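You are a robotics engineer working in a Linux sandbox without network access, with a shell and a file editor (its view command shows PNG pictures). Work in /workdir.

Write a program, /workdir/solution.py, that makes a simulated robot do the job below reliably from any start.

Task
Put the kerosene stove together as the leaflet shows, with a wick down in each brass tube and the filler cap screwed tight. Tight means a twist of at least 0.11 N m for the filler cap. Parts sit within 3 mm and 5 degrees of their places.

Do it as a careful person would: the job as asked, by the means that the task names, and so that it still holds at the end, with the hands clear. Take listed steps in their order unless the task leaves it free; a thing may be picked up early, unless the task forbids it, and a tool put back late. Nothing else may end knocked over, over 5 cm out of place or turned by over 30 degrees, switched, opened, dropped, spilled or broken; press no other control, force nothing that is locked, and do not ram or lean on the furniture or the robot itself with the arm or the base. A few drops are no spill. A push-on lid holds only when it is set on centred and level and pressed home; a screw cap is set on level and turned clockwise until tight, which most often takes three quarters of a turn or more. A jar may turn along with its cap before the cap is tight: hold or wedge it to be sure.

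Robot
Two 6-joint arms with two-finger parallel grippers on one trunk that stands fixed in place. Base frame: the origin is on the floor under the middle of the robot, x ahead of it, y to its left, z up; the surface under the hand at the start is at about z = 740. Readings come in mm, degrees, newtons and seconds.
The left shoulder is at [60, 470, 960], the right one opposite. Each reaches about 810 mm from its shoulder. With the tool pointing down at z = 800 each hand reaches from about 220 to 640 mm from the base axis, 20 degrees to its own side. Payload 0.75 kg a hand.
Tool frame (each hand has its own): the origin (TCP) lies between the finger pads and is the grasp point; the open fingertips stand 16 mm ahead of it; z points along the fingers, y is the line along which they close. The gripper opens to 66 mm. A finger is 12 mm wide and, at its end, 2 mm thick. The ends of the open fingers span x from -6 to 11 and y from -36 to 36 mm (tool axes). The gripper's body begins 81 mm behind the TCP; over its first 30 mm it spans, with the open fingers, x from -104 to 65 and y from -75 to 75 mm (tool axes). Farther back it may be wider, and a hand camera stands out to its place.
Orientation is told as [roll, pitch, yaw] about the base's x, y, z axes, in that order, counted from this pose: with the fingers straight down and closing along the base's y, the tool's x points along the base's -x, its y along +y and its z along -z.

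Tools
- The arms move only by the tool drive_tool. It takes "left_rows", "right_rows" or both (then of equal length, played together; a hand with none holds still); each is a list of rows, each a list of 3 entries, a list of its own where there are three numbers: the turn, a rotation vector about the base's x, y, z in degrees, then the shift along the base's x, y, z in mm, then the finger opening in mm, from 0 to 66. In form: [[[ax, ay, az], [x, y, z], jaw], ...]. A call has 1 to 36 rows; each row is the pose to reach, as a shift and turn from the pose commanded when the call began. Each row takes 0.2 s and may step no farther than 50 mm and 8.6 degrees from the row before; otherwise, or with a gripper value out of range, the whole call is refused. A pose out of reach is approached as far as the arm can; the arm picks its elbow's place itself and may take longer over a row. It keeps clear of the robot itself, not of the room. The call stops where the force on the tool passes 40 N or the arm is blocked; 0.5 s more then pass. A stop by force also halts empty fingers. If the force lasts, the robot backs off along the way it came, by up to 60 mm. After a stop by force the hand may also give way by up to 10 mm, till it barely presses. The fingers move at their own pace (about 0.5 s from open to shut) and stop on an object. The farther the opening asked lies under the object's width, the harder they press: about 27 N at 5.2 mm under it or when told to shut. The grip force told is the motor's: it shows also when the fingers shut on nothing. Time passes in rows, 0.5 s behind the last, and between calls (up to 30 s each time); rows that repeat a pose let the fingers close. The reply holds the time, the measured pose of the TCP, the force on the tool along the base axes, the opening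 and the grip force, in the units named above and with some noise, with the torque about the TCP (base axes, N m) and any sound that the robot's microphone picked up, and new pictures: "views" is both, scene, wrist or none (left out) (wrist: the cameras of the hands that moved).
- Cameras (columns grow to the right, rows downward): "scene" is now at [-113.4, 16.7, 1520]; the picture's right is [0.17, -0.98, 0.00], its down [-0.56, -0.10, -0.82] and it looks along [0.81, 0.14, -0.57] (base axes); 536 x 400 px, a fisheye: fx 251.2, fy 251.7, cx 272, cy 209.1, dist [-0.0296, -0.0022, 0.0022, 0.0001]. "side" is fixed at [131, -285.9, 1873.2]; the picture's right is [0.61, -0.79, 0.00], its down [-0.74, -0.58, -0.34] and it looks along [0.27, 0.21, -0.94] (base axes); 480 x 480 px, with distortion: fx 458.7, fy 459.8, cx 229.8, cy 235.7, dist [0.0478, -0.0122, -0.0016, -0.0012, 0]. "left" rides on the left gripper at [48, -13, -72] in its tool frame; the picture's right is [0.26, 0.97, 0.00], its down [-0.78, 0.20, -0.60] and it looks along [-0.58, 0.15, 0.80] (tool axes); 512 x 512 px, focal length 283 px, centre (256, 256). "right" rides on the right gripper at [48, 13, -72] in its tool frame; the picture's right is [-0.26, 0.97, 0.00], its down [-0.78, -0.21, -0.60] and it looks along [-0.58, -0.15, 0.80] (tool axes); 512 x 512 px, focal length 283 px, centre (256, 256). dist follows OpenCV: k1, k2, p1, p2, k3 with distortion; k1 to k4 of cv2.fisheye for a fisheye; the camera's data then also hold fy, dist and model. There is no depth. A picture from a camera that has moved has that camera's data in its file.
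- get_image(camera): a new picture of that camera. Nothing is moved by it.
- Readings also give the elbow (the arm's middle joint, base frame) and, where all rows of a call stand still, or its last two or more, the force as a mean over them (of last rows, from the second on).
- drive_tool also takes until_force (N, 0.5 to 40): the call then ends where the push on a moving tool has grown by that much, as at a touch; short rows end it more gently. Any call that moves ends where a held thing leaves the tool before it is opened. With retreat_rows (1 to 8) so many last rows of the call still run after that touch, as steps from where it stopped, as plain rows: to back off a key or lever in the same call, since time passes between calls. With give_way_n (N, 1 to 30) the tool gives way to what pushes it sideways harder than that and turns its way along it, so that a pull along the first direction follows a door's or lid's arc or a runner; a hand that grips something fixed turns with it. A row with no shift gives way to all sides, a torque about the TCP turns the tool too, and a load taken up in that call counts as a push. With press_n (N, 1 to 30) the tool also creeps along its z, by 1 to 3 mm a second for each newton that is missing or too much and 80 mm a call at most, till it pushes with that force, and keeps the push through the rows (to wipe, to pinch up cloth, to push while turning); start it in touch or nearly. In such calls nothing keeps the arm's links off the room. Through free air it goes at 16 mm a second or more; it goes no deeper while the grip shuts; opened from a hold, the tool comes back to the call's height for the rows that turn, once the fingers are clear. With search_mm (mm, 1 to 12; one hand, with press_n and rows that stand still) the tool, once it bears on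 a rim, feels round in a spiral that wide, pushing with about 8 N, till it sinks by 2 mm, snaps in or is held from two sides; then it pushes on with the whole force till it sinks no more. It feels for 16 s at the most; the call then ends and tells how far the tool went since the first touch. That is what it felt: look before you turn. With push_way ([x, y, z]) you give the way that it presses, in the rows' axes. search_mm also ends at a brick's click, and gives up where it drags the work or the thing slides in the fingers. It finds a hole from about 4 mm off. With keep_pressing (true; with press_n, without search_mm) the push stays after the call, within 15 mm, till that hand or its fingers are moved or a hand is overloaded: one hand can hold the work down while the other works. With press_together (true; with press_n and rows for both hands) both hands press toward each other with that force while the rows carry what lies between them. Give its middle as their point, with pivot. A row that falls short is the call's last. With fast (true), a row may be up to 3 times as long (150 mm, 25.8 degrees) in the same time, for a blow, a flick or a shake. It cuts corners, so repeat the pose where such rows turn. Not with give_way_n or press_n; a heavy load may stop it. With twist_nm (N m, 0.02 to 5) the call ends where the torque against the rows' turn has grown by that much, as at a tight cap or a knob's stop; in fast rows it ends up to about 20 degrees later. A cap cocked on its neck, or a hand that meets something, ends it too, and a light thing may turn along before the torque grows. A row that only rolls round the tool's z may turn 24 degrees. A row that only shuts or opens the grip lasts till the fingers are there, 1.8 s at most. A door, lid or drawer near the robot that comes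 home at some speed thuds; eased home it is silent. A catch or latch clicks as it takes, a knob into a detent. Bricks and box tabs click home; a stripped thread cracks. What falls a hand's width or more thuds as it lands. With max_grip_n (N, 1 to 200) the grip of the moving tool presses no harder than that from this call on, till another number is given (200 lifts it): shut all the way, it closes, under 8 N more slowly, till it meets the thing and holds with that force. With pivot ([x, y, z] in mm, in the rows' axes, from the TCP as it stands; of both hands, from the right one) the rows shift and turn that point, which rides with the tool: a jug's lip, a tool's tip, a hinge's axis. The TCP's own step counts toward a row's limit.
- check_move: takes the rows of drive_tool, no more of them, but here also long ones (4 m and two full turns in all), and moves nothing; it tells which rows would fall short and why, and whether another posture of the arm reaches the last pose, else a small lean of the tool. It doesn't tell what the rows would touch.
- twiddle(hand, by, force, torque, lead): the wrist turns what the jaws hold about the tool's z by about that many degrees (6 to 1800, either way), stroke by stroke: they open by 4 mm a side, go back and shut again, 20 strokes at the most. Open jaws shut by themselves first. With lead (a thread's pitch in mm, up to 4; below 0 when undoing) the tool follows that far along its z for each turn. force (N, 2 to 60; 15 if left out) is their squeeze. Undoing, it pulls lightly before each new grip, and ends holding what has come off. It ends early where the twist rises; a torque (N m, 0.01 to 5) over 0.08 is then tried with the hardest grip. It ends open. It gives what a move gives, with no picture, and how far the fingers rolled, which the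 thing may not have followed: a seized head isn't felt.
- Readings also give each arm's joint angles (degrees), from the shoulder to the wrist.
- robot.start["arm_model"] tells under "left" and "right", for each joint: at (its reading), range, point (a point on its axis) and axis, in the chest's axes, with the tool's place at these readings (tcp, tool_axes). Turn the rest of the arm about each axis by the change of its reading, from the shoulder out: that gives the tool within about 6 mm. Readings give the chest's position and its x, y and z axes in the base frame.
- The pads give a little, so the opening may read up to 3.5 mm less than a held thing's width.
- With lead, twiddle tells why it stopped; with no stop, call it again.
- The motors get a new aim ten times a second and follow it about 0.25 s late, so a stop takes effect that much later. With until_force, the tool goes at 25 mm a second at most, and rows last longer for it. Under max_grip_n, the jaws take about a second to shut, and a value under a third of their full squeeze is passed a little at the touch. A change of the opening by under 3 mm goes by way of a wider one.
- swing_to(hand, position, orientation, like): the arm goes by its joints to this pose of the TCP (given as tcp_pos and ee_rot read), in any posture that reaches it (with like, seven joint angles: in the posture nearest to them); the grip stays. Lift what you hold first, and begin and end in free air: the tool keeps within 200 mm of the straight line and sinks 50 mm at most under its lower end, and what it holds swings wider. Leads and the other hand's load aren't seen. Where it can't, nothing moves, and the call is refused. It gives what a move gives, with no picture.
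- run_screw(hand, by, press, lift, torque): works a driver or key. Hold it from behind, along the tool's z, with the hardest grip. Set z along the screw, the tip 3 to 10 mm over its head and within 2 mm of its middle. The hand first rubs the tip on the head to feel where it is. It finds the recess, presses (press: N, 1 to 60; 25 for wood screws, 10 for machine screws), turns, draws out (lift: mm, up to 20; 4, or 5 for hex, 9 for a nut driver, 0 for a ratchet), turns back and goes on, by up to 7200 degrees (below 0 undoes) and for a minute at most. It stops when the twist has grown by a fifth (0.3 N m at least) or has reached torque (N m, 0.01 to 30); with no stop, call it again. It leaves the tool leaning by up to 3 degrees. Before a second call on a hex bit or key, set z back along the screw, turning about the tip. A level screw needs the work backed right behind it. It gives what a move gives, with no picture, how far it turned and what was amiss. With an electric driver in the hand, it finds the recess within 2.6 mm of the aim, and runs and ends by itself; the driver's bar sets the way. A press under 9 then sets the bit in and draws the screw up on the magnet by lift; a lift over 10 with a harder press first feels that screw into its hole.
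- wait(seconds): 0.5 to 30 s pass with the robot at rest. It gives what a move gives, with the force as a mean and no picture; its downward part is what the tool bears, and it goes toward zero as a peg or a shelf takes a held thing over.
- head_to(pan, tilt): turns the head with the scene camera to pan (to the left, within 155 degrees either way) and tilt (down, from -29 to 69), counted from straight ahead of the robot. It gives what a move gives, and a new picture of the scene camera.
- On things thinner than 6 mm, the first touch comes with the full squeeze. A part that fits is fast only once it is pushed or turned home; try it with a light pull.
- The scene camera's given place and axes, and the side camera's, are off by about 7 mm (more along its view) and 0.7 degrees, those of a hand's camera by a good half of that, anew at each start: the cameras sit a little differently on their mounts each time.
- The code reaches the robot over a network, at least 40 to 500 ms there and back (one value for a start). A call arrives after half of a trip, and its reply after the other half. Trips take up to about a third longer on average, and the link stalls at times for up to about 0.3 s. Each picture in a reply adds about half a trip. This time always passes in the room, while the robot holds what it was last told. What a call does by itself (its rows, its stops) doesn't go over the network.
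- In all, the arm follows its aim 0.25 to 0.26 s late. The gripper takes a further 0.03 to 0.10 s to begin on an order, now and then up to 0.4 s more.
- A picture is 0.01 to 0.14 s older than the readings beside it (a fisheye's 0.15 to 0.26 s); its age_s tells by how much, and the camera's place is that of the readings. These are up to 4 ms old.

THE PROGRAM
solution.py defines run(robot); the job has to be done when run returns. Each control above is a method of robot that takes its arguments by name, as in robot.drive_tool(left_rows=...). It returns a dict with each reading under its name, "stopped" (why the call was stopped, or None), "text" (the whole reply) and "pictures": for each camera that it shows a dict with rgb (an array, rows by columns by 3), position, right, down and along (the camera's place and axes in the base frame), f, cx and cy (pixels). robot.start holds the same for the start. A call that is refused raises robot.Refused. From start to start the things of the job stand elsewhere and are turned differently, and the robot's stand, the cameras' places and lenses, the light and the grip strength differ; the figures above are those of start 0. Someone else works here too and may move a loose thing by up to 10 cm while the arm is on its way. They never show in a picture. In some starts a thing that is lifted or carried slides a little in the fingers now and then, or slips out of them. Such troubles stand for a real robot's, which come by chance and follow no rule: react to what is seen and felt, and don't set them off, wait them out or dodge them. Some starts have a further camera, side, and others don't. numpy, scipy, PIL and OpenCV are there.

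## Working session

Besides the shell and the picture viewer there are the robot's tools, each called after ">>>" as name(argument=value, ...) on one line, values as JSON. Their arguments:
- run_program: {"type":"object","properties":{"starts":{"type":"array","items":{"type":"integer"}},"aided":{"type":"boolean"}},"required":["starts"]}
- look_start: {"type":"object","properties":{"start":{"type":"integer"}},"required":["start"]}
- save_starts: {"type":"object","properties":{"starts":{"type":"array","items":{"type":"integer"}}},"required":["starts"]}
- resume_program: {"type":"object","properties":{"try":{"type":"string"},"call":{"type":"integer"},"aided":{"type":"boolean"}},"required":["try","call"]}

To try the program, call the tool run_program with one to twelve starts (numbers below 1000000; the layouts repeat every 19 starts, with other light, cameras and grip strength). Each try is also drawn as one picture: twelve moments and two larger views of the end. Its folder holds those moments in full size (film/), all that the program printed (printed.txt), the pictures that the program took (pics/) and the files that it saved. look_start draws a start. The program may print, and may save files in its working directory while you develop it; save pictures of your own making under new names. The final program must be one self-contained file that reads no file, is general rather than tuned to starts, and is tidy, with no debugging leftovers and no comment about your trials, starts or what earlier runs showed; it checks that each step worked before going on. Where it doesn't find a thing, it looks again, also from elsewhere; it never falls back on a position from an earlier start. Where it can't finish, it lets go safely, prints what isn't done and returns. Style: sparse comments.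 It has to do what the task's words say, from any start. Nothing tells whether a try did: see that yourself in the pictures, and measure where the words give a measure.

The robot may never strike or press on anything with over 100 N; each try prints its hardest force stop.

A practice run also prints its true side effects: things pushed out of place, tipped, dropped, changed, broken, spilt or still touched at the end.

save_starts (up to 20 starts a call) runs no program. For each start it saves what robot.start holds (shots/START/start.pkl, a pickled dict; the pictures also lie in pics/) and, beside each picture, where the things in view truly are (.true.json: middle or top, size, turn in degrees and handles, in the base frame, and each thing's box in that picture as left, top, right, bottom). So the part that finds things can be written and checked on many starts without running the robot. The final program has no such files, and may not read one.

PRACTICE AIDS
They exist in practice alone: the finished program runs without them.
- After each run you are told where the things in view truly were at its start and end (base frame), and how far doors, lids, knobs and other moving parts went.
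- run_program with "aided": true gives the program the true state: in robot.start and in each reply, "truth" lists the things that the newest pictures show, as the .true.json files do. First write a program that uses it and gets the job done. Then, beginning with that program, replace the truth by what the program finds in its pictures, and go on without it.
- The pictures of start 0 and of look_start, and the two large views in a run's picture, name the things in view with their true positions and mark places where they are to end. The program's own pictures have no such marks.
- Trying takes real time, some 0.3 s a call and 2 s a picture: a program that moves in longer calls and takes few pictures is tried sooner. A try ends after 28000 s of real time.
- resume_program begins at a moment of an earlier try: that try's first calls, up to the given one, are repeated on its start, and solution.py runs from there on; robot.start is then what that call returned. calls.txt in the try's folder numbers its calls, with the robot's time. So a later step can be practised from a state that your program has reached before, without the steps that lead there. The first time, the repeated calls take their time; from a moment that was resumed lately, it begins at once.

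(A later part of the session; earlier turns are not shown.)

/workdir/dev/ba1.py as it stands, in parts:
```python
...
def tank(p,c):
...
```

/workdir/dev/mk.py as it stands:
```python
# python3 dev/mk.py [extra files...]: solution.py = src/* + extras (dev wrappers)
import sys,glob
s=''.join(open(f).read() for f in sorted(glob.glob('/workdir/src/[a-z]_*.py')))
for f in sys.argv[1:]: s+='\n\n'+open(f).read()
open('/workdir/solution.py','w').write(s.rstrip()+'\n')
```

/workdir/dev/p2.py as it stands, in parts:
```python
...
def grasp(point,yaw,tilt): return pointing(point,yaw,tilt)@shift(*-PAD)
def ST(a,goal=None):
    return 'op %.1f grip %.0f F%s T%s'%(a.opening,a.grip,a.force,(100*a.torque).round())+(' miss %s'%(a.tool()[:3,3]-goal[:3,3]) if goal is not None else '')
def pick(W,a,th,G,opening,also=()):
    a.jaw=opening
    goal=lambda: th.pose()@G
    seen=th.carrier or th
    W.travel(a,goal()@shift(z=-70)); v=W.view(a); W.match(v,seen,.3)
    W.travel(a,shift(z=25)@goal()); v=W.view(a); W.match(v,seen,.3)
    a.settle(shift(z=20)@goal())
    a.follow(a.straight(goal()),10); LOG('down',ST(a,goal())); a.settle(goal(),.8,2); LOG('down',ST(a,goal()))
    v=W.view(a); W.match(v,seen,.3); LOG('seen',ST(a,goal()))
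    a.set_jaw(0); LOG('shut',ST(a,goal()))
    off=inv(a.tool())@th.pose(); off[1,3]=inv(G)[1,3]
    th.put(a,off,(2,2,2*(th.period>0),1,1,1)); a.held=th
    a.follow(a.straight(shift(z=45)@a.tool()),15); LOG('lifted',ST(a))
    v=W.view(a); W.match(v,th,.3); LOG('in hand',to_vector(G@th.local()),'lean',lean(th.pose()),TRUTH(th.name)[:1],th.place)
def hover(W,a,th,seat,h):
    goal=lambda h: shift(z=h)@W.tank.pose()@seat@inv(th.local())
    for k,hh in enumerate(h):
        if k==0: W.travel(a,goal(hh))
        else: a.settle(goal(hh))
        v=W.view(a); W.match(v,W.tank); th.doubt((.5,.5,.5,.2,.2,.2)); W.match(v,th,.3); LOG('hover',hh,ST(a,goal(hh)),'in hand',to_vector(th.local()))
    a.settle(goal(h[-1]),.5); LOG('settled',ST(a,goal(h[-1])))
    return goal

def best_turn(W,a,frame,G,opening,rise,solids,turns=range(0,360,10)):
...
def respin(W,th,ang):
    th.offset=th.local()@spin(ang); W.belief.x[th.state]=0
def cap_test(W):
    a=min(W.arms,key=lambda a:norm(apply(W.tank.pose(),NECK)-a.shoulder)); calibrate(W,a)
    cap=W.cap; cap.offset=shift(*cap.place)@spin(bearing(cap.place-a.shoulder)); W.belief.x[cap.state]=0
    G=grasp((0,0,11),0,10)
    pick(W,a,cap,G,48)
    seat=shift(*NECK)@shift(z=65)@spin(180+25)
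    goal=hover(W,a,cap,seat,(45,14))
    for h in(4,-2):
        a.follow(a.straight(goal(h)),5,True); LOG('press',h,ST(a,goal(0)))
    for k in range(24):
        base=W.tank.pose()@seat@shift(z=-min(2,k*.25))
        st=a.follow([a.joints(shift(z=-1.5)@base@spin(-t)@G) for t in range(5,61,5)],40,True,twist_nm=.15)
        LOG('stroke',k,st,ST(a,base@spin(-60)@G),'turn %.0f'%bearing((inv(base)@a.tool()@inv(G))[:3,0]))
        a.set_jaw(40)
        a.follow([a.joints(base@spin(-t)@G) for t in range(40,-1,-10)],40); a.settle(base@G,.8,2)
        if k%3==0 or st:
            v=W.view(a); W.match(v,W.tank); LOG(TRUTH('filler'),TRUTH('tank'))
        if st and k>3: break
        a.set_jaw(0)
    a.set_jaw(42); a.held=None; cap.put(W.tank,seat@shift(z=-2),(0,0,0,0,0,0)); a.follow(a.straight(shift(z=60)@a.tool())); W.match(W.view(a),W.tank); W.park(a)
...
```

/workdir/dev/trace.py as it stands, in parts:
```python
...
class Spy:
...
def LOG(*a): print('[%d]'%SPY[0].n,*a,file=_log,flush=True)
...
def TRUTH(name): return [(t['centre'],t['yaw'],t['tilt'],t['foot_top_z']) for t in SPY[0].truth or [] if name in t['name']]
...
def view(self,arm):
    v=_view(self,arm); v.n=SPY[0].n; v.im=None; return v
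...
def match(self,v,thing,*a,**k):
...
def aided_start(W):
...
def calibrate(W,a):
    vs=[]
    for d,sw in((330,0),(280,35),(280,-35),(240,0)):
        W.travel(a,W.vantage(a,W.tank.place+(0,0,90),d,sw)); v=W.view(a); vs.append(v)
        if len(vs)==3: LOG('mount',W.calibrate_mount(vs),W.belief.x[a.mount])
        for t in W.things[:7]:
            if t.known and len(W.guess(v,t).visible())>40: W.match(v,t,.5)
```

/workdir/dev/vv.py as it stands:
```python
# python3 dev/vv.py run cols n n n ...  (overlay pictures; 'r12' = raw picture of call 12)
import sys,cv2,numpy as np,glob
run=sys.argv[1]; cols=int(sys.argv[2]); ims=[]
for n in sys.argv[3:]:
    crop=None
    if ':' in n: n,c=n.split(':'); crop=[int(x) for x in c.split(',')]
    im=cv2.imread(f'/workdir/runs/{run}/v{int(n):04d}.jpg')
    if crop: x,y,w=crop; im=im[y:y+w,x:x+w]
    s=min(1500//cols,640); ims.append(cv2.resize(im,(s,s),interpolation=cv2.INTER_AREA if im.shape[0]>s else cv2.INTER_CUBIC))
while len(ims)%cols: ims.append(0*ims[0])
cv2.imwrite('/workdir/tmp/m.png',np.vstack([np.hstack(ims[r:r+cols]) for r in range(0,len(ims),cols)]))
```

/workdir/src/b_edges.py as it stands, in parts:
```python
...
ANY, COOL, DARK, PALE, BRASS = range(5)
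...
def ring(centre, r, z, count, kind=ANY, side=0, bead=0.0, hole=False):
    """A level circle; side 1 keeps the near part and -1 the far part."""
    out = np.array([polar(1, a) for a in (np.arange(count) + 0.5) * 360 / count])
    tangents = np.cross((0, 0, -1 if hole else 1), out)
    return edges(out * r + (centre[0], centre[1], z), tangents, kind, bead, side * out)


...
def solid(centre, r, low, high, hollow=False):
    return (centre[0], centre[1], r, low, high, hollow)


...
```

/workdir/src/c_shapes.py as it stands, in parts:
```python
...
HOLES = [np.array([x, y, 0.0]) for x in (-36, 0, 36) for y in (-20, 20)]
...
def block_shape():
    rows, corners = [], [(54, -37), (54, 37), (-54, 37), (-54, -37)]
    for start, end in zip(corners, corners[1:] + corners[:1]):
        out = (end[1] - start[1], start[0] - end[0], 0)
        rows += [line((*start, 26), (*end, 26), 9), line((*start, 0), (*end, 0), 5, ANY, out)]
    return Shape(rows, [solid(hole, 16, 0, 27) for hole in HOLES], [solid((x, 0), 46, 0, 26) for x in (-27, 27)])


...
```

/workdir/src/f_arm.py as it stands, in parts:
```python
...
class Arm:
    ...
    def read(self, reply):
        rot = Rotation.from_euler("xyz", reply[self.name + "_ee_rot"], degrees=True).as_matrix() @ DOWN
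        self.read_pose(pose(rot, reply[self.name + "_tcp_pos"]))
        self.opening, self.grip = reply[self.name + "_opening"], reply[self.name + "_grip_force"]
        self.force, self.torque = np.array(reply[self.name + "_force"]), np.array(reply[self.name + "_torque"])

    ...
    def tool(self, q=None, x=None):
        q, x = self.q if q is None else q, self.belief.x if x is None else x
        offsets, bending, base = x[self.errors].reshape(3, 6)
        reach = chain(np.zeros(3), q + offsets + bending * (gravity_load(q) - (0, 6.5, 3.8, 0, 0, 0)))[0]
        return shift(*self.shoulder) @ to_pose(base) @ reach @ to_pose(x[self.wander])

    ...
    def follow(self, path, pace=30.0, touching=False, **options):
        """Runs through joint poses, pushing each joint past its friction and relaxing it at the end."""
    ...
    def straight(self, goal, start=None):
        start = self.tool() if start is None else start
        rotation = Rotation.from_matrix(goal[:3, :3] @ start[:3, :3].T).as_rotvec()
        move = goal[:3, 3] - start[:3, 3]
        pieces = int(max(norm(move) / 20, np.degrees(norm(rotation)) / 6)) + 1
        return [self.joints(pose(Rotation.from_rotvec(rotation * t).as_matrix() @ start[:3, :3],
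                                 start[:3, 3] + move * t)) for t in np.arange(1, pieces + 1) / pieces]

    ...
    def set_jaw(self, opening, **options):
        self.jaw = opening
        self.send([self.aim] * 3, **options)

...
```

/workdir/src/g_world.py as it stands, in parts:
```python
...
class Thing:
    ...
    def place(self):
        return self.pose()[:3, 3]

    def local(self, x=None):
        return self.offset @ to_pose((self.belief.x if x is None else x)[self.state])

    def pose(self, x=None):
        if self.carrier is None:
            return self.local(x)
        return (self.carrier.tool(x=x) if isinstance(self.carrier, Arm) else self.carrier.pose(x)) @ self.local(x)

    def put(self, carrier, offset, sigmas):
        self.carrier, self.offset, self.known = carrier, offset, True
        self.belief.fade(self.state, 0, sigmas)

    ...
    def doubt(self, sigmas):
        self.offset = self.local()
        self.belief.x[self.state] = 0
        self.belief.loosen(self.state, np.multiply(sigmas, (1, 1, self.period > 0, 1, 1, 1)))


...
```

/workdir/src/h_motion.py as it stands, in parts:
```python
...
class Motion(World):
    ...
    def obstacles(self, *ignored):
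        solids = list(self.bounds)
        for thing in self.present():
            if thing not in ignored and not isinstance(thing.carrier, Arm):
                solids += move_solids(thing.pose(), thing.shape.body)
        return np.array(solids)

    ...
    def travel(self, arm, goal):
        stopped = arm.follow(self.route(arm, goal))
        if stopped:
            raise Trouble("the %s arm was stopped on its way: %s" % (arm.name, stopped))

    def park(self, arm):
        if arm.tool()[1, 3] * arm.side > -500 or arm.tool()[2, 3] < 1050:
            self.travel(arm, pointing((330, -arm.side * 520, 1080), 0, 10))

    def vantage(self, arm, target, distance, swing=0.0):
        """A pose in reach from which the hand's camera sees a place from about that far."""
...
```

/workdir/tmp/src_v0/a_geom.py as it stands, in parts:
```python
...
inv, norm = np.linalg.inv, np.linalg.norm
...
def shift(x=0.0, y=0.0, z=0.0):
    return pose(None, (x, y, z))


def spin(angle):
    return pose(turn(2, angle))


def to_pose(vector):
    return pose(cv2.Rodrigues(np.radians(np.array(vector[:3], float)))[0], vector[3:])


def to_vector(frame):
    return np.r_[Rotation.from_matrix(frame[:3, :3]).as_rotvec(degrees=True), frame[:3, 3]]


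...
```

```bash
cd /workdir; head -30 runs/013_start5/log.txt | cut -c1-170; grep 'stroke 17' runs/013_start5/log.txt; grep -n 'see tank' runs/013_start0/log.txt | head -6; cat runs/013_start0/calls.txt | sed -n 13,30p | tr '\n' ';'; grep -E 'see' runs/013_start8/log.txt | sed -n 10,70p | cut -c1-90; python3 dev/vv.py 013_start8 3 60 67 144 160 190 193
```

```text
[7]   see tank ok 0.68/3 n534 [ 2.9  0.6  1.1 -2.  21.5  2.9]
[7]   see heat shield ok 0.68/0 n192 [ 0.  -0.   0.2 -3.3 -0.7 -0.1]
[7]   see wick block ok 0.76/0 n84 [ 0.  -0.   0.3  1.1 -1.1 -0.1]
[7]   see pan support ok 0.63/1 n124 [ 0.  -0.   0.6  4.6 -3.3 -0.1]
[7]   see filler cap ok 0.52/0 n54 [-0.  -0.  -0.1 -1.4 -1.3  0.1]
[9]   see tank ok 0.69/3 n502 [ 0.  -0.   0.1 -2.2  2.1 -0.8]
[9]   see heat shield ok 0.78/1 n198 [-0.  -0.   0.1 -0.4 -0.4 -0.1]
[9]   see wide sleeve ok 0.70/0 n131 [-0.1  0.   0.  -0.6  1.1 -0.4]
[9]   see narrow sleeve ok 0.64/0 n81 [-0.  -0.   0.  -2.5 -0.4 -0. ]
[11] mount True [-0.1  0.1 -0.1  0.5  2.3  1. ]
[11]   see tank ok 0.70/3 n504 [-0.1 -0.   0.3  2.  -0.5 -0.9]
[11]   see pan support ok 0.60/3 n146 [-0.1  0.2  0.  -0.7 -0.1  1. ]
[13]   see tank ok 0.72/0 n480 [ 0.  -0.  -0.  -0.2 -0.1 -0.3]
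[13]   see heat shield ok 0.74/0 n134 [-0.  -0.  -0.1  0.1  0.2 -0.1]
[13]   see pan support ok 0.64/0 n59 [-0.   0.  -0.1 -0.2  0.2  0.1]
[13]   see filler cap NO 0.44/0 n44 [ 0.  -0.  -0.  -0.4 -0.2  0. ]
[15]   see filler cap ok 0.51/1 n54 [-0.  -0.1  0.1 -2.  -0.3  1.2]
[17]   see filler cap ok 0.52/0 n54 [-0.  -0.   0.  -0.1 -0.  -0.1]
[19] down op 47.9 grip 0 F[-2.5 -3.9  1.2] T[-2. -3.  7.] miss [-0.5 -1.2 -2. ]
[21] down op 47.9 grip 0 F[-1.5 -3.   0.2] T[3. 0. 3.] miss [1.2 1.9 4.4]
[22]   see filler cap ok 0.53/2 n54 [ 0.  -0.   0.  -0.3 -0.1 -0.6]
[22] seen op 47.9 grip 0 F[-1.5 -3.   0.2] T[3. 0. 3.] miss [1.5 1.8 4.7]
[23] shut op 28.2 grip 28 F[1.9 2.7 0.1] T[-3.  0. -3.] miss [1.4 2.6 5.2]
[24] lifted op 28.2 grip 28 F[ 2.1  4.8 -1.7] T[-3.  5. -3.]
[25]   see filler cap ok 0.48/1 n37 [ 0.4  0.2 -0.   0.7 -0.3 -0.8]
[25] in hand [ 0.5  0.5  0.1 -2.4 -0.2 -5.9] lean 0.7109511057543112 [([303.0, 83.0, 789.0], -156.0, 0, [781.0, 797.0])] [305.4  83.  780. ]
[27]   see tank ok 0.64/3 n217 [ 0.  -0.1  0.1  1.7  0.6 -1.3]
[27]   see filler cap ok 0.75/1 n37 [-0.4  0.1 -0.  -0.   0.2 -0.1]
[27] hover 45 op 28.2 grip 28 F[ 2.5  4.2 -1.5] T[-5.  3.  2.] miss [2.2 0.8 2.3] in hand [  -0.2 -169.4    0.1    8.8   -0.1   23.3]
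[29]   see tank ok 0.66/1 n176 [ 0.1  0.1 -0.   0.3  0.2 -0.2]
[120] stroke 17 stopped in row 11 (right hand): the torque grew by the amount asked; the commanded pose is now the measured one op 28.5 grip 28 F[-0.2  0.8  0.4] T[  6.   4. -20.] miss [-0.4  1.6 -0.7] turn -50
1:[7]   see tank ok 0.72/1 n503 [-1.5  0.1 -0.7  4.7 -6.1 10.6]
5:[9]   see tank ok 0.70/5 n513 [-0.1  0.4 -0.1 -4.7  2.8 -0.7]
9:[11]   see tank ok 0.75/2 n518 [-0.2  0.   0.2  0.7 -1.7 -0.5]
11:[13]   see tank NO 0.06/2 n484 [-0.  -0.1  0.   1.5 -0.1 -0.4]
24:[29]   see tank NO 0.06/2 n192 [ 0.1  0.2 -0.2 -1.6  1.1  0.5]
27:[34]   see tank NO 0.03/1 n185 [ 0.  -0.1  0.1  1.5  0.4 -0.3]
13 35.8 s get_image;14 42.1 s drive_tool;15 42.2 s get_image;16 45.7 s drive_tool;17 45.8 s get_image;18 47.8 s drive_tool;19 49.4 s drive_tool;20 51.1 s drive_tool;21 52.7 s drive_tool;22 54.3 s drive_tool;23 56.6 s drive_tool;24 56.7 s get_image;25 58.6 s drive_tool;26 61.3 s drive_tool;27 61.4 s get_image;28 68.4 s drive_tool;29 68.5 s get_image;30 70.7 s drive_tool;[11]   see pan support ok 0.55/2 n200 [ 0.   0.1 -0.1 -0.3  0.7  0.5]
[11]   see filler cap ok 0.57/0 n54 [ 0.   0.   0.  -0.9 -2.3  0. ]
[13]   see tank ok 0.66/1 n427 [-0.1 -0.2 -0.1  1.7 -1.5 -1.3]
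[13]   see heat shield ok 0.66/1 n75 [-0.  -0.   0.  -0.3  0.1 -0. ]
[13]   see pan support ok 0.50/4 n126 [-0.1  0.1  0.1 -0.3 -0.7  0.9]
[15]   see wick block ok 0.69/1 n135 [ 0.2 -0.2  0.3  0.7  2.4  1. ]
[17]   see wick block ok 0.66/1 n110 [-0.1 -0.1 -0.  -0.1 -0.7 -0.7]
[23]   see wick block ok 0.53/0 n95 [-0.  -0.   0.  -0.1  0.  -0.1]
[23] seen op 23.9 grip 0 F[ 0.3 -1.   2. ] T[6. 2. 0.] miss [ 0.1 -0.6  0.3]
[26]   see wick ok 0.73/0 n21 [ 0.5 -0.1  0.   0.1  0.4  0.2]
[29]   see tank ok 0.77/1 n292 [-0.  -0.1 -0.   0.2 -0.2 -0.9]
[29]   see wick ok 0.55/0 n21 [ 0.  -0.1 -0.  -0.  -0.1 -0. ]
[35]   see tank ok 0.77/1 n266 [-0.1  0.   0.   0.1 -0.4 -0.3]
[35]   see wick ok 0.66/0 n21 [ 0.1 -0.1 -0.  -0.1 -0.   0. ]
[43]   see wick out of sight
[46]   see tank ok 0.76/0 n302 [-0.  -0.   0.   0.2  0.1 -0.1]
[48]   see wick block ok 0.63/1 n137 [-0.1 -0.1  0.2 -0.2 -0.3 -0.1]
[50]   see wick block ok 0.65/0 n118 [ 0.1 -0.   0.  -0.2  0.2 -0.2]
[55]   see wick block ok 0.53/0 n98 [-0.   0.  -0.   0.1  0.2 -0.1]
[55] seen op 24.5 grip 0 F[ 0.8 -1.4 -1.1] T[-2.  3. -1.] miss [-0.3  0.   1.5]
[58]   see wick ok 0.70/0 n22 [ 0.2  0.4  0.   0.  -0.1 -0.2]
[61]   see tank ok 0.77/1 n286 [-0.1 -0.1 -0.   0.1  0.1 -0.6]
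[61]   see wick ok 0.83/0 n22 [-0.1 -0.2 -0.  -0.1 -0.   0. ]
[64]   see tank ok 0.76/1 n249 [-0.  -0.  -0.   0.4  0.1  0.1]
[64]   see wick ok 0.88/0 n22 [ 0.1 -0.1 -0.  -0.1  0.   0.1]
[67]   see wick ok 0.88/0 n15 [ 0.2 -0.3 -0.  -0.2  0.   0.1]
[70]   see tank ok 0.76/0 n343 [ 0.   0.  -0.  -0.2  0.1 -0.1]
[72]   see wick block ok 0.55/1 n87 [-0.1  0.   0.2 -0.1 -0.2 -0.3]
[74]   see wick block ok 0.63/0 n87 [-0.  -0.   0.1  0.1  0.  -0.1]
[78]   see wick block ok 0.56/0 n70 [-0.  -0.   0.  -0.2 -0.   0.1]
[78] seen op 24.1 grip 0 F[-0.4 -0.2  0.3] T[ 0. -4.  4.] miss [-0.5  0.1  0.6]
[81]   see wick ok 0.69/1 n22 [ 0.8  0.1 -0.   0.1  0.7  0. ]
[83]   see tank ok 0.80/0 n291 [ 0.  -0.  -0.   0.3  0.1 -0.3]
[83]   see wick ok 0.82/0 n22 [-0.1 -0.3 -0.  -0.1 -0.1  0.1]
[89]   see tank ok 0.77/0 n269 [ 0.   0.  -0.  -0.   0.2 -0.1]
[89]   see wick ok 0.84/1 n23 [-0.1 -0.1 -0.  -0.2 -0.2 -0.1]
[94]   see wick ok 0.86/0 n23 [-0.3 -0.2 -0.  -0.2 -0.2 -0. ]
[97]   see tank ok 0.78/0 n316 [ 0.   0.  -0.   0.1  0.2  0. ]
[99]   see wick block ok 0.78/7 n97 [-0.2 -0.1  0.1  1.8 -3.1 -0.3]
[101]   see wick block ok 0.76/1 n88 [ 0.   0.   0.2  0.2 -0.3 -0.1]
[110]   see wick block ok 0.71/1 n70 [ 0.1  0.   0.1 -0.  -0.4  0. ]
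[110] seen op 24.3 grip 0 F[ 1.   0.1 -1.5] T[ 0.  5. -1.] miss [ 0.9 -0.6  1.4]
[113]   see wick ok 0.81/0 n23 [ 0.1  0.2 -0.   0.   0.4  0.2]
[115]   see tank ok 0.83/1 n172 [ 0.   0.1 -0.2 -0.7  0.5 -0.5]
[115]   see wick ok 0.83/1 n24 [-0.  -0.5 -0.  -0.3 -0.2  0.1]
[121]   see tank ok 0.77/0 n173 [-0.1 -0.  -0.   0.  -0.1 -0.1]
[121]   see wick ok 0.80/0 n24 [ 0.  -0.5 -0.  -0.1 -0.1  0.2]
[129]   see wick ok 0.88/0 n18 [-0.  -1.  -0.  -0.4 -0.3  0.1]
[132]   see tank ok 0.79/0 n204 [-0.  -0.  -0.   0.   0.1 -0. ]
[134]   see wick block ok 0.51/1 n66 [-0.2 -0.1  0.1  0.  -1.   0. ]
[136]   see wick block ok 0.51/1 n65 [-0.1 -0.1  0.1  0.2 -0.3 -0.4]
[141]   see wick block ok 0.55/1 n49 [-0.  -0.   0.1 -0.  -0.2  0. ]
[141] seen op 24.7 grip 0 F[-0.4  0.7  0.9] T[ 0. -1. -3.] miss [ 0.4 -0.5  0.4]
[144]   see wick ok 0.74/0 n23 [-0.6  0.1  0.   0.2 -0.5 -0.1]
[146]   see tank ok 0.77/1 n202 [ 0.1  0.2 -0.  -1.1  0.8 -0.3]
[146]   see wick ok 0.77/0 n23 [ 0.2 -0.1 -0.  -0.2  0.  -0.1]
[149]   see tank ok 0.74/3 n176 [ 0.  -0.   0.   0.2 -0.3 -0.5]
[149]   see wick ok 0.81/0 n23 [ 0.  -0.  -0.  -0.1  0.   0. ]
[157]   see wick ok 0.84/0 n21 [ 0.  -0.4 -0.   0.1  0.1  0.4]
[160]   see tank ok 0.76/0 n209 [-0.  -0.  -0.   0.  -0.2 -0.1]
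[163]   see wick block ok 0.43/1 n42 [-0.2 -0.1  0.   0.9 -1.   0.3][ WARN:0@0.024] global loadsave.cpp:275 findDecoder imread_('/workdir/runs/013_start8/v0060.jpg'): can't open/read file: check file path/integrity
Traceback (most recent call last):
  File "/workdir/dev/vv.py", line 9, in <module>
    s=min(1500//cols,640); ims.append(cv2.resize(im,(s,s),interpolation=cv2.INTER_AREA if im.shape[0]>s else cv2.INTER_CUBIC))
                                                                                          ^^^^^^^^
AttributeError: 'NoneType' object has no attribute 'shape'
```

```bash
cd /workdir; python3 dev/vv.py 013_start8 3 55 64 70 163 173 193
```

```text
(no output)
```

View /workdir/tmp/m.png

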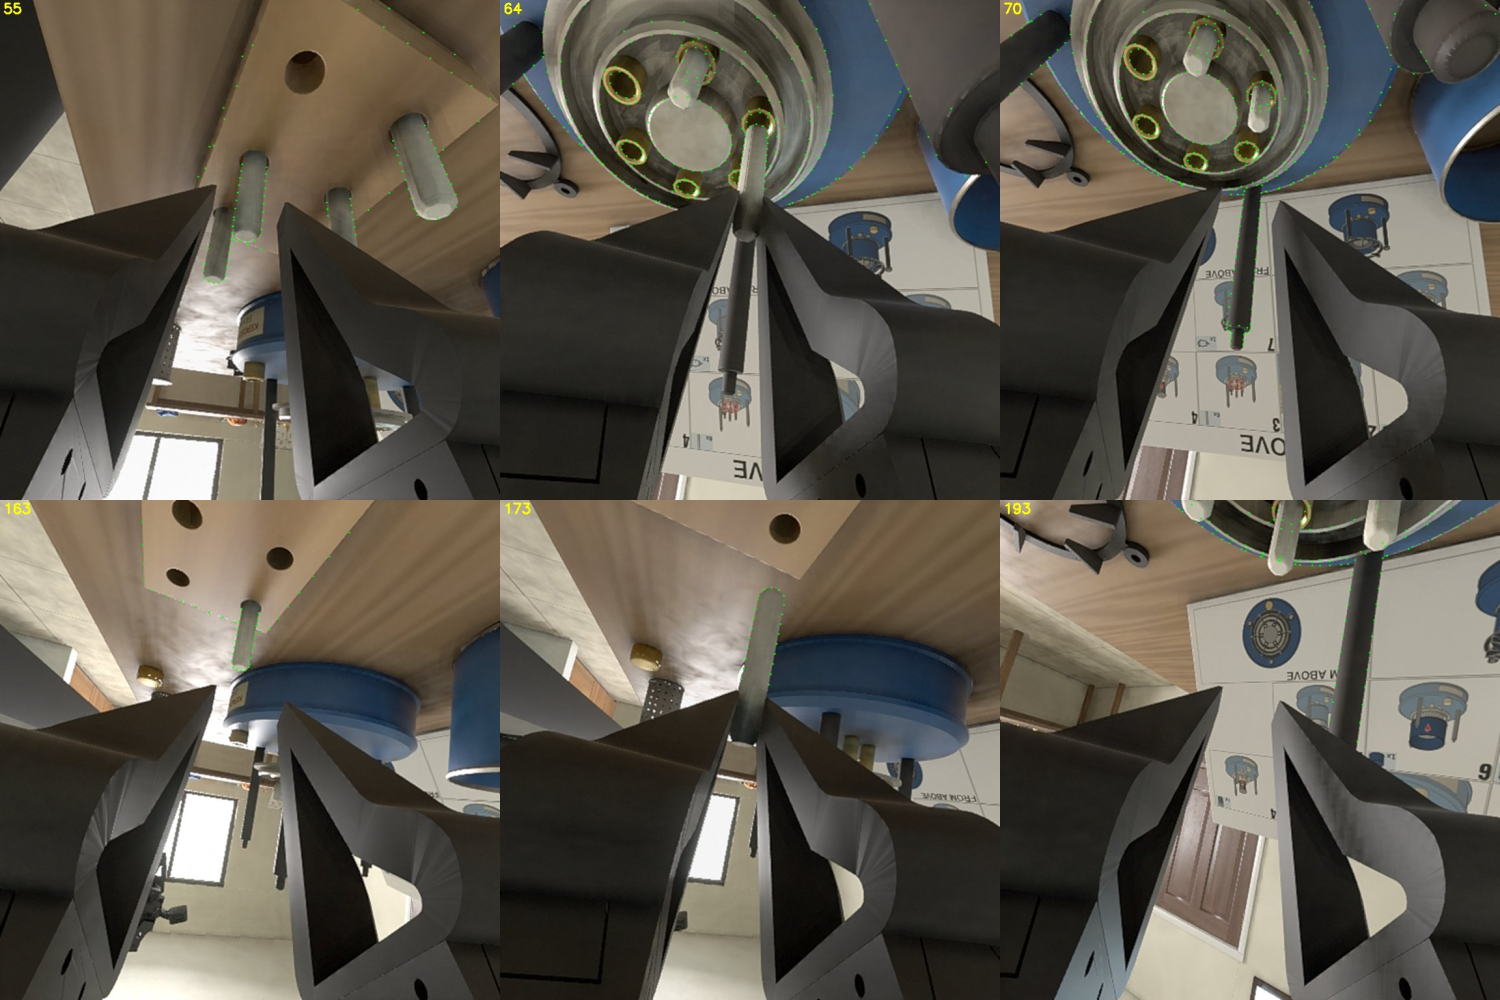

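```bash
cd /workdir; python3 - <<'EOF'
s=open('src/c_shapes.py').read()
s=s.replace('''    rows, corners = [], [(54, -37), (54, 37), (-54, 37), (-54, -37)]
''','''    rows, corners = [ring(hole, 6, 26, 10, DARK) for hole in HOLES], [(54, -37), (54, 37), (-54, 37), (-54, -37)]
''').replace("solid(hole, 16, 0, 27) for hole","solid(hole, 16, 0, 26.3) for hole")
open('src/c_shapes.py','w').write(s)
s=open('dev/p2.py').read()
s=s[:s.index('def cap_test')]
s=s.replace("W.match(v,W.tank); th.doubt","assert W.match(v,W.tank); th.doubt").replace("v=W.view(a); W.match(v,seen,.3)\n    W.travel","v=W.view(a); assert W.match(v,seen,.3)\n    W.travel")
s=s.replace("TRUTH(th.name)[:1]","TRUTH(th.name.split()[0])[:1]").replace("th.put(a,off,(2,2,2*(th.period>0),1,1,1))","th.put(a,inv(G)@to_pose(to_vector(G@off)),(3,3,2*(th.period>0),2,2,3))").replace("off[1,3]=inv(G)[1,3]","")
s+='''
def transfer(W,th,grasps,z,rise,op,op2,depth,turns=range(0,360,10)):
    opts=[]
    for a in W.arms:
        for name,G in grasps:
            c1=best_turn(W,a,th.pose(),G,op,45,W.obstacles(th),turns)
            if c1[0]>5: continue
            c2=best_turn(W,a,W.tank.pose()@shift(z=z),G,op2,rise+10,W.obstacles(th),turns)
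            opts.append((c1[0]+c2[0]+name[1]/60,a.name,name,c1,c2,a,G))
    if not opts: LOG('no pick',th.name); return
    o=min(opts,key=lambda o:o[0]); LOG('PLAN',th.name,o[:5]); _,_,_,c1,c2,a,G=o
    if o[0]>5: return
    for b in W.arms:
        if b is not a: W.park(b)
    if not hasattr(a,'cal'): calibrate(W,a); a.cal=1
    respin(W,th,c1[1]); pick(W,a,th,G,op)
    seat=shift(z=z)@spin(c2[1])
    goal=hover(W,a,th,seat,(rise,depth+8))
    for h in(depth-3,-2):
        a.follow(a.straight(goal(h)),5,True); LOG('in',h,ST(a,goal(0)))
    v=W.view(a); th.doubt((2,2,1,1,1,1)); W.match(v,th,.3); LOG('rel',to_vector(inv(W.tank.pose()@seat)@th.pose()),TRUTH(th.name.split()[0]))
    a.set_jaw(op2); a.held=None; a.follow(a.straight(shift(z=35)@a.tool()),15); th.put(W.tank,seat,(2,2,th.period>0,1,1,3)); a.jaw=66
    W.travel(a,W.vantage(a,W.tank.place+(0,0,150),200))
    v=W.view(a); W.match(v,W.tank); W.match(v,th); LOG('SEATED',to_vector(inv(seat)@th.local()),TRUTH(th.name.split()[0]),TRUTH('tank'))
def run(robot):
    robot=SPY[0]=Spy(robot); W=Motion(robot); aided_start(W); R,L=W.arms
    y=W.tank.place[1]
    transfer(W,W.narrow,[((0,t),grasp((0,0,69),0,t)) for t in(0,15,30,45)],93.1,45,66,66,10)
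    for th,r,top,rise in((W.wide,47,76,85),(W.shield,61.8,92,88)):
        transfer(W,th,[((s,t),grasp((0,s*r,top-7),0,t)@shift(x=-t/20)) for t in(0,15,30,45) for s in(1,-1)],93.1,rise,18,10,9)
    low=lambda t: .7+6.5*math.cos(math.radians(t))+6.1*math.sin(math.radians(t))
    if y<-30: g=[((s,t),spin(60-90*s)@grasp((0,s*85,low(t)),0,t)) for t in(0,10,20,30) for s in(1,-1)]; op=50,46
    elif y<0: g=[((s,t),spin(30+90-90*s)@grasp((s*66,0,14),0,t)) for t in(0,15,30) for s in(1,-1)]; op=20,16
    else: g=[((s,t),spin(-90*s)@grasp((0,s*73,low(t)),0,t)) for t in(0,10,20,30) for s in(1,-1)]; op=26,22
    transfer(W,W.support,g,190,35,*op,12,(0,120,240))
    for a in W.arms: W.park(a)
'''
open('dev/p3.py','w').write(s)
EOF
python3 dev/mk.py dev/trace.py dev/p3.py
```

```text
(no output)
```

>>> run_program(starts=[8,14,11], aided=true)

```text
start 8: the program crashed; ended at 269 s after 124 calls; force stops 0; side effects: stove support is still touched; picture: runs/014_start8/film.png
truly, at the start (base frame, mm): stove tank middle [481.0, -24.0, 841.0], turned -89.0 degrees; stove wick middle [322.0, 229.0, 774.0], turned -97.0 degrees; stove wick middle [317.0, 194.0, 774.0], turned -97.0 degrees; stove wick middle [313.0, 158.0, 774.0], turned -97.0 degrees; stove wick middle [361.0, 225.0, 774.0], turned -97.0 degrees; stove wick middle [357.0, 189.0, 774.0], turned -97.0 degrees; stove wick middle [353.0, 153.0, 774.0], turned -97.0 degrees; narrow pierced sleeve middle [286.0, -147.0, 776.0], turned 13.0 degrees; wide pierced sleeve middle [532.0, 337.0, 778.0], turned 98.0 degrees; heat shield middle [560.0, 175.0, 786.0], turned -90.0 degrees; pan support middle [485.0, -292.0, 751.0], turned 173.0 degrees; filler cap middle [272.0, -48.0, 748.0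], turned 25.0 degrees; wick block middle [337.0, 191.0, 753.0], turned -97.0 degrees; tube cap middle [344.0, 536.0, 755.0], turned -90.0 degrees; steaming tube middle [455.0, 610.0, 802.0], turned -90.0 degrees
truly, at the end (base frame, mm): stove tank middle [461.0, 79.0, 841.0], turned -92.0 degrees; stove wick middle [320.0, 233.0, 774.0], turned -98.0 degrees; stove wick middle [315.0, 197.0, 774.0], turned -98.0 degrees; stove wick middle [310.0, 161.0, 774.0], turned -98.0 degrees; stove wick middle [360.0, 227.0, 774.0], turned -98.0 degrees; stove wick middle [355.0, 192.0, 774.0], turned -98.0 degrees; stove wick middle [350.0, 156.0, 774.0], turned -98.0 degrees; narrow pierced sleeve middle [461.0, 78.0, 868.0], turned -32.0 degrees; wide pierced sleeve middle [462.0, 78.0, 870.0], turned 80.0 degrees; heat shield middle [461.0, 80.0, 878.0], turned -92.0 degrees; pan support middle [482.0, -65.0, 947.0], turned 143.0 degrees; filler cap middle [272.0, -48.0, 748.0], turned 25.0 degrees; steaming tube middle [455.0, 610.0, 802.0], turned -90.0 degrees; tube cap middle [344.0, 536.0, 755.0], turned -90.0 degrees; leaflet middle [739.0, -30.0, 873.0], turned -90.0 degrees; tube cap middle [332.0, 628.0, 755.0], turned -90.0 degrees
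Traceback (most recent call last):
  File "solution.py", line 1045, in run
    transfer(W,W.support,g,190,35,*op,12,(0,120,240))
    ~~~~~~~~^^^^^^^^^^^^^^^^^^^^^^^^^^^^^^^^^^^^^^^^^
  File "solution.py", line 1028, in transfer
    goal=hover(W,a,th,seat,(rise,depth+8))
  File "solution.py", line 993, in hover
    v=W.view(a); assert W.match(v,W.tank); th.doubt((.5,.5,.5,.2,.2,.2)); W.match(v,th,.3); LOG('hover',hh,ST(a,goal(hh)),'in hand',to_vector(th.local()))
                        ~~~~~~~^^^^^^^^^^
AssertionError

start 14: the program ran to its end; ended at 262 s after 109 calls; force stops 0; side effects: none; picture: runs/014_start14/film.png
truly, at the start (base frame, mm): stove tank middle [451.0, -37.0, 841.0], turned -88.0 degrees; stove wick middle [303.0, 197.0, 774.0], turned -63.0 degrees; stove wick middle [320.0, 164.0, 774.0], turned -63.0 degrees; stove wick middle [336.0, 132.0, 774.0], turned -63.0 degrees; stove wick middle [339.0, 215.0, 774.0], turned -63.0 degrees; stove wick middle [355.0, 183.0, 774.0], turned -63.0 degrees; stove wick middle [372.0, 151.0, 774.0], turned -63.0 degrees; narrow pierced sleeve middle [283.0, -12.0, 776.0], turned 17.0 degrees; wide pierced sleeve middle [518.0, 328.0, 778.0], turned -12.0 degrees; heat shield middle [499.0, 187.0, 786.0], turned -88.0 degrees; pan support middle [479.0, -300.0, 751.0], turned 55.0 degrees; filler cap middle [284.0, 67.0, 748.0], turned 110.0 degrees; wick block middle [337.0, 174.0, 753.0], turned -63.0 degrees; tube cap middle [344.0, 536.0, 755.0], turned -90.0 degrees; leaflet middle [739.0, -30.0, 873.0], turned -90.0 degrees
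truly, at the end (base frame, mm): stove tank middle [451.0, -37.0, 841.0], turned -88.0 degrees; stove wick middle [303.0, 197.0, 774.0], turned -63.0 degrees; stove wick middle [320.0, 164.0, 774.0], turned -63.0 degrees; stove wick middle [336.0, 132.0, 774.0], turned -63.0 degrees; stove wick middle [339.0, 215.0, 774.0], turned -63.0 degrees; stove wick middle [355.0, 183.0, 774.0], turned -63.0 degrees; stove wick middle [372.0, 151.0, 774.0], turned -63.0 degrees; narrow pierced sleeve middle [450.0, -37.0, 868.0], turned 1.0 degrees; wide pierced sleeve middle [451.0, -37.0, 870.0], turned -31.0 degrees; heat shield middle [450.0, -36.0, 878.0], turned -78.0 degrees; pan support middle [479.0, -300.0, 751.0], turned 55.0 degrees; filler cap middle [284.0, 67.0, 748.0], turned 110.0 degrees; steaming tube middle [455.0, 610.0, 802.0], turned -90.0 degrees; tube cap middle [344.0, 536.0, 755.0], turned -90.0 degrees; tube cap middle [332.0, 628.0, 755.0], turned -90.0 degrees; steaming tube middle [560.0, 580.0, 802.0], turned -90.0 degrees

start 11: the program crashed; ended at 44 s after 15 calls; force stops 0; side effects: none; picture: runs/014_start11/film.png
truly, at the start (base frame, mm): stove tank middle [497.0, 29.0, 841.0], turned -83.0 degrees; stove wick middle [299.0, 315.0, 774.0], turned -109.0 degrees; stove wick middle [288.0, 281.0, 774.0], turned -109.0 degrees; stove wick middle [276.0, 247.0, 774.0], turned -109.0 degrees; stove wick middle [337.0, 302.0, 774.0], turned -109.0 degrees; stove wick middle [325.0, 268.0, 774.0], turned -109.0 degrees; stove wick middle [314.0, 234.0, 774.0], turned -109.0 degrees; narrow pierced sleeve middle [301.0, -115.0, 776.0], turned -28.0 degrees; wide pierced sleeve middle [365.0, 474.0, 778.0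], turned -72.0 degrees; heat shield middle [502.0, 270.0, 786.0], turned 72.0 degrees; pan support middle [398.0, -280.0, 751.0], turned 1.0 degrees; filler cap middle [293.0, 57.0, 748.0], turned 42.0 degrees; wick block middle [307.0, 274.0, 753.0], turned -109.0 degrees; leaflet middle [739.0, 20.0, 873.0], turned -90.0 degrees
truly, at the end (base frame, mm): stove tank middle [420.0, -117.0, 841.0], turned -49.0 degrees; stove wick middle [299.0, 315.0, 774.0], turned -109.0 degrees; stove wick middle [288.0, 281.0, 774.0], turned -109.0 degrees; stove wick middle [276.0, 247.0, 774.0], turned -109.0 degrees; stove wick middle [337.0, 302.0, 774.0], turned -109.0 degrees; stove wick middle [325.0, 268.0, 774.0], turned -109.0 degrees; stove wick middle [314.0, 234.0, 774.0], turned -109.0 degrees; narrow pierced sleeve middle [283.0, -129.0, 776.0], turned -51.0 degrees; wide pierced sleeve middle [365.0, 474.0, 778.0], turned -72.0 degrees; heat shield middle [502.0, 270.0, 786.0], turned 72.0 degrees; pan support middle [394.0, -313.0, 751.0], turned 6.0 degrees; filler cap middle [293.0, 57.0, 748.0], turned 42.0 degrees; wick block middle [307.0, 274.0, 753.0], turned -109.0 degrees
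Traceback (most recent call last):
  File "solution.py", line 1038, in run
    transfer(W,W.narrow,[((0,t),grasp((0,0,69),0,t)) for t in(0,15,30,45)],93.1,45,66,66,10)
    ~~~~~~~~^^^^^^^^^^^^^^^^^^^^^^^^^^^^^^^^^^^^^^^^^^^^^^^^^^^^^^^^^^^^^^^^^^^^^^^^^^^^^^^^
  File "solution.py", line 1026, in transfer
    respin(W,th,c1[1]); pick(W,a,th,G,op)
                        ~~~~^^^^^^^^^^^^^
  File "solution.py", line 978, in pick
    W.travel(a,goal()@shift(z=-70)); v=W.view(a); assert W.match(v,seen,.3)
                                                         ~~~~~~~^^^^^^^^^^^
AssertionError
```

```bash
cd /workdir; grep -vE 'see .* ok|\] down' runs/014_start8/log.txt | cut -c1-200 | sed 's/np.float64//g'; echo;  grep -E 'PLAN|no pick|SEATED|NO' runs/014_start14/log.txt | cut -c1-200| sed 's/np.float64//g'; echo; cat runs/014_start11/log.txt | cut -c1-150
```

```text
[5] PLAN narrow sleeve (0.5423737468988397, 'right', (0, 30), (0.03802209281133537, 80, 61.321796769724415), (0.004351654087504272, 230, 14.550631373859517))
[11] mount True [-0.  -0.   0.2 -0.5 -0.9  0.7]
[24] seen op 65.8 grip 0 F[0.9 0.4 1.4] T[-3.  6. -4.] miss [-0.5 -0.9  0.1]
[25] shut op 54.6 grip 33 F[0.  0.4 0.4] T[ 5. -2. -3.] miss [-0.6 -1.4  0.2]
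[26] lifted op 54.6 grip 33 F[-0.5  0.9 -1.9] T[-5.  4. -1.]
[27] in hand [-0.1  0.5  0.1  2.2 -0.6 -0.3] lean 0.6329677070226305 [([286.0, -146.0, 824.0], 13.0, 0, [787.0, 861.0])] [ 287.3 -145.1  787. ]
[29] hover 45 op 54.6 grip 34 F[-1.1 -0.7 -0.7] T[ 6.  0. -5.] miss [-2.2  1.7  1. ] in hand [  -0.2 -149.5   -0.4   36.4   -0.5   68.1]
[35] hover 18 op 54.6 grip 33 F[ 1.5  2.4 -0.9] T[-2.  4.  4.] miss [-0.1 -0.1 -0.7] in hand [  -0.2 -149.5   -0.3   36.4   -0.4   68.1]
[35] settled op 54.6 grip 33 F[ 1.5  2.4 -0.9] T[-2.  4.  4.] miss [-0.1 -0.1 -0.7]
[36] in 7 op 54.6 grip 33 F[ 0.7 -0.4 -0.1] T[ 2. -6.  3.] miss [ 0.7 -0.5  5.6]
[37] in -2 op 54.6 grip 33 F[0.5 1.4 0.3] T[-3.  4.  4.] miss [ 0.6  0.3 -1.9]
[38] rel [-0.1  0.1  0.1  1.3 -0.3 -2.6] [([480.0, -25.0, 869.0], -28.0, 1, [832.0, 906.0])]
[42] SEATED [ 0.9 -0.3  0.   0.1  0.7 -2. ] [([480.0, -25.0, 868.0], -28.0, 0, [832.0, 905.0])] [([481.0, -24.0, 841.0], -89.0, 0, [740.0, 942.0])]
[42] PLAN wide sleeve (0.9746714519162577, 'left', (1, 45), (0.03125403188071596, 220, 62.83341352171294), (0.19341742003554177, 120, 6.903772598937389))
[49] mount True [-0.4 -0.2  0.3  2.1 -0.5 -1.8]
[49]   see heat shield NO 0.30/1 n53 [ 0.   0.  -0.1  0.1  0.4  0.1]
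[49]   see filler cap NO 0.32/1 n54 [ 0.   0.   0.  -0.2 -0.5  0.2]
[51]   see pan support NO 0.49/3 n127 [-0.1  0.1  0.1 -0.2 -0.4  0.9]
[61] seen op 18.0 grip 0 F[ 1.8 -0.5 -0.5] T[-1. -1. -3.] miss [ 1.1 -0.6  0.8]
[62] shut op 3.0 grip 33 F[-0.3 -0.9  0.8] T[1. 2. 5.] miss [ 0.8 -0.5  0.4]
[63] lifted op 2.5 grip 33 F[ 0.4  0.2 -0.4] T[ 6.  1. -1.]
[64] in hand [ 0.1 -1.1 -0.  -1.1 -0.8 -0.4] lean 1.8813938714656442 [([535.0, 334.0, 824.0], 100.0, 2, [784.0, 864.0])] [533.5 334.5 786.7]
[66] hover 85 op 2.2 grip 33 F[ 0.9 -0.1  0.3] T[ 6. -9.  2.] miss [-3.7 -2.8 -0.3] in hand [   0.1 -136.1    0.1   55.5  -47.8   55.5]
[72] hover 17 op 2.4 grip 33 F[ 2.9 -2.2 -3.2] T[ -1. -10.  -3.] miss [-0.1 -0.4 -0.1] in hand [  -0.  -135.9   -0.    55.3  -47.9   55.7]
[72] settled op 2.4 grip 33 F[ 2.9 -2.2 -3.2] T[ -1. -10.  -3.] miss [-0.1 -0.4 -0.1]
[73] in 6 op 2.4 grip 33 F[ 1.  -0.8  0.5] T[ 8. -2.  0.] miss [ 0.7 -0.1  6.7]
[74] in -2 op 2.6 grip 33 F[-1.2  1.1 -0.5] T[-1. -6. -2.] miss [1.1 0.4 2.4]
[75] rel [-1.3  0.3  0.2  1.3 -0.5  2.9] [([482.0, -24.0, 875.0], 84.0, 1, [836.0, 914.0])]
[79] SEATED [-1.5  0.6  0.  -0.5 -1.  -2.1] [([481.0, -24.0, 870.0], 84.0, 0, [832.0, 908.0])] [([481.0, -24.0, 841.0], -89.0, 0, [740.0, 942.0])]
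[79] PLAN heat shield ((0.890983436524516), 'left', (1, 45), ((0.028858126117632252), 40, 78.89848678998965), (0.1121253104068837, 130, 8.060104300925277))
[88] seen op 17.5 grip 0 F[-3.2  0.9  0. ] T[-1. -7. -3.] miss [-0.8 -0.  -0.7]
[89] shut op 1.7 grip 33 F[-3.5  1.4  0.5] T[13. -4.  6.] miss [-0.1  0.5 -1.1]
[90] lifted op 1.7 grip 33 F[ 2.2 -0.7 -4.3] T[10. -5. -2.]
[91] in hand [-0.4 -0.   0.1 -0.4 -0.8  1.3] lean 0.6444767706763331 [([558.0, 176.0, 827.0], -90.0, 1, [781.0, 874.0])] [556.9 176.2 782. ]
[93] hover 88 op 1.7 grip 33 F[ 0.2  0.3 -1.6] T[  8. -17.   0.] miss [-2.6 -2.3 -1.3] in hand [  -0.3 -135.    -0.4   65.5  -62.5   65.6]
[97] hover 17 op 1.7 grip 33 F[ 1.5 -2.  -1.6] T[ 11. -13.   0.] miss [-0.6 -0.5 -0.6] in hand [  -0.4 -134.9   -0.5   65.5  -62.5   65.4]
[102] settled op 1.7 grip 33 F[-0.4 -0.1 -2.7] T[  5. -10.   0.] miss [-0.3 -0.2 -0.4]
[103] in 6 op 1.7 grip 34 F[-2.4  1.4 -1.7] T[  5. -15.  -3.] miss [0.  0.4 5.3]
[104] in -2 op 1.7 grip 33 F[-1.   2.1 -1.6] T[  8. -10.  -2.] miss [ 0.3  0.3 -1.9]
[105] rel [-0.3 -0.   0.3  0.2 -0.3 -1.5] [([481.0, -24.0, 879.0], -88.0, 0, [832.0, 926.0])]
[109] SEATED [ 0.1  0.2  0.   1.3 -0.1 -2. ] [([481.0, -25.0, 878.0], -88.0, 0, [832.0, 924.0])] [([481.0, -24.0, 841.0], -89.0, 0, [740.0, 942.0])]
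[109] PLAN pan support ((0.48554252285513255), 'right', (-1, 15), ((0.21836357981298685), 120, 7.129139154956306), (0.017178943042145674, 0, 14.093198615452035))
[119] seen op 20.2 grip 0 F[-1.3 -0.4  0.5] T[ 4.  2. -2.] miss [-0.6  0.9  0.6]
[120] shut op 3.7 grip 33 F[-1.  -0.9  4.9] T[ 4.  9. -7.] miss [-0.2  0.4  0.8]
[121] lifted op 3.7 grip 33 F[ 2.3  0.3 -5.6] T[-15.  16.   5.]
[122]   see pan support NO 0.24/2 n71 [ 2.4  0.1  1.9  1.3  0.1 -1.9]
[122] in hand [-0.1 -0.  -0.1 -0.1  0.6 -0.8] lean 0.8301075651629248 [([482.0, -295.0, 778.0], 172.0, 15, [734.0, 821.0])] [ 484.  -280.3  780.7]
[124]   see tank NO 0.03/1 n407 [ 0.1  0.  -0.1 -0.4  1.1 -0.4]

[5] PLAN narrow sleeve ((0.3953788776737963), 'right', (0, 15), (0.0029523411050133177, 50, 26.3847403129113), ((0.14242653656878299), 230, 30.608559989721023))
[7]   see wick block NO 0.28/0 n106 [ 0.  -0.  -0.5  2.2 -0.1 -0.1]
[7]   see filler cap NO 0.49/0 n54 [-0.   0.  -0.1  2.1 -1.1 -0. ]
[9]   see narrow sleeve NO 0.48/1 n74 [ 0.   0.  -0.  -0.2  0.2  0.1]
[13]   see filler cap NO 0.49/0 n54 [ 0.  -0.   0.   1.2  1.5  0. ]
[42] SEATED [ 0.7 -0.2  0.   0.2  0.5 -2.5] [([450.0, -37.0, 868.0], 1.0, 0, [832.0, 905.0])] [([451.0, -37.0, 841.0], -88.0, 0, [740.0, 942.0])]
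[42] PLAN wide sleeve ((0.9355325287343728), 'left', (-1, 30), (0.04059233762340261, 310, 47.8958966987129), ((0.3949401911109701), 100, 7.008602124000952))
[49]   see pan support NO 0.45/0 n188 [-0.  -0.  -0.1 -0.1 -0.2  0.2]
[51]   see heat shield NO 0.49/7 n49 [ 0.  -0.1 -0.   0.9  0.  -0.3]
[85] SEATED [-0.5  1.   0.   0.3  0.7 -3. ] [([451.0, -37.0, 870.0], -31.0, 0, [832.0, 908.0])] [([451.0, -37.0, 841.0], -88.0, 0, [740.0, 942.0])]
[85] PLAN heat shield (0.8424648235789581, 'left', (-1, 45), (0.029512035452598753, 20, 52.62564559920562), (0.06295278812635936, 120, 9.01581613094876))
[108] SEATED [-0.   0.5 -0.   0.5  0.  -3. ] [([450.0, -36.0, 878.0], -78.0, 0, [832.0, 924.0])] [([451.0, -37.0, 841.0], -88.0, 0, [740.0, 942.0])]
[108] no pick pan support

[5] PLAN narrow sleeve (0.5026530110520628, 'left', (0, 30), (0.00039027570107600697, 320, 61.321796769724415), (0.0022627353509868157, 130, 14.550631
[7]   see tank ok 0.71/3 n541 [ -3.2  -0.5   0.9  -3.1 -25.4  -7.2]
[7]   see heat shield ok 0.85/0 n74 [-0.   0.  -0.2 -2.8 -2.8 -0.2]
[7]   see pan support ok 0.57/0 n104 [ 0.  -0.   0.9  1.2  7.2  0. ]
[7]   see narrow sleeve ok 0.52/0 n83 [ 0.  -0.   0.1  2.3  0.5 -0.3]
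[9]   see tank NO 0.08/2 n504 [ 0.   0.4  0.1 -4.8 -0.8  2.6]
[9]   see heat shield ok 0.79/2 n121 [-0.5  0.2  0.2 -1.7 -1.9 -0.7]
[11] mount True [-0.3  0.2  0.  -1.8  0.6 -2.9]
[11]   see tank NO 0.08/4 n502 [ 0.5 -0.   0.  -0.   3.6  2.5]
[11]   see pan support NO 0.42/1 n70 [ 0.   0.3  0.1 -1.6  0.6 -3. ]
[13]   see tank NO 0.12/8 n407 [ 0.8  0.3 -0.7  0.9  6.5  5.6]
[13]   see pan support NO 0.28/0 n108 [ 0.   0.  -0.1 -0.3 -0.1 -0.4]
[15]   see narrow sleeve NO 0.02/6 n87 [ 0.3 -0.5 -0.8  7.2  0.6  2.8]
```

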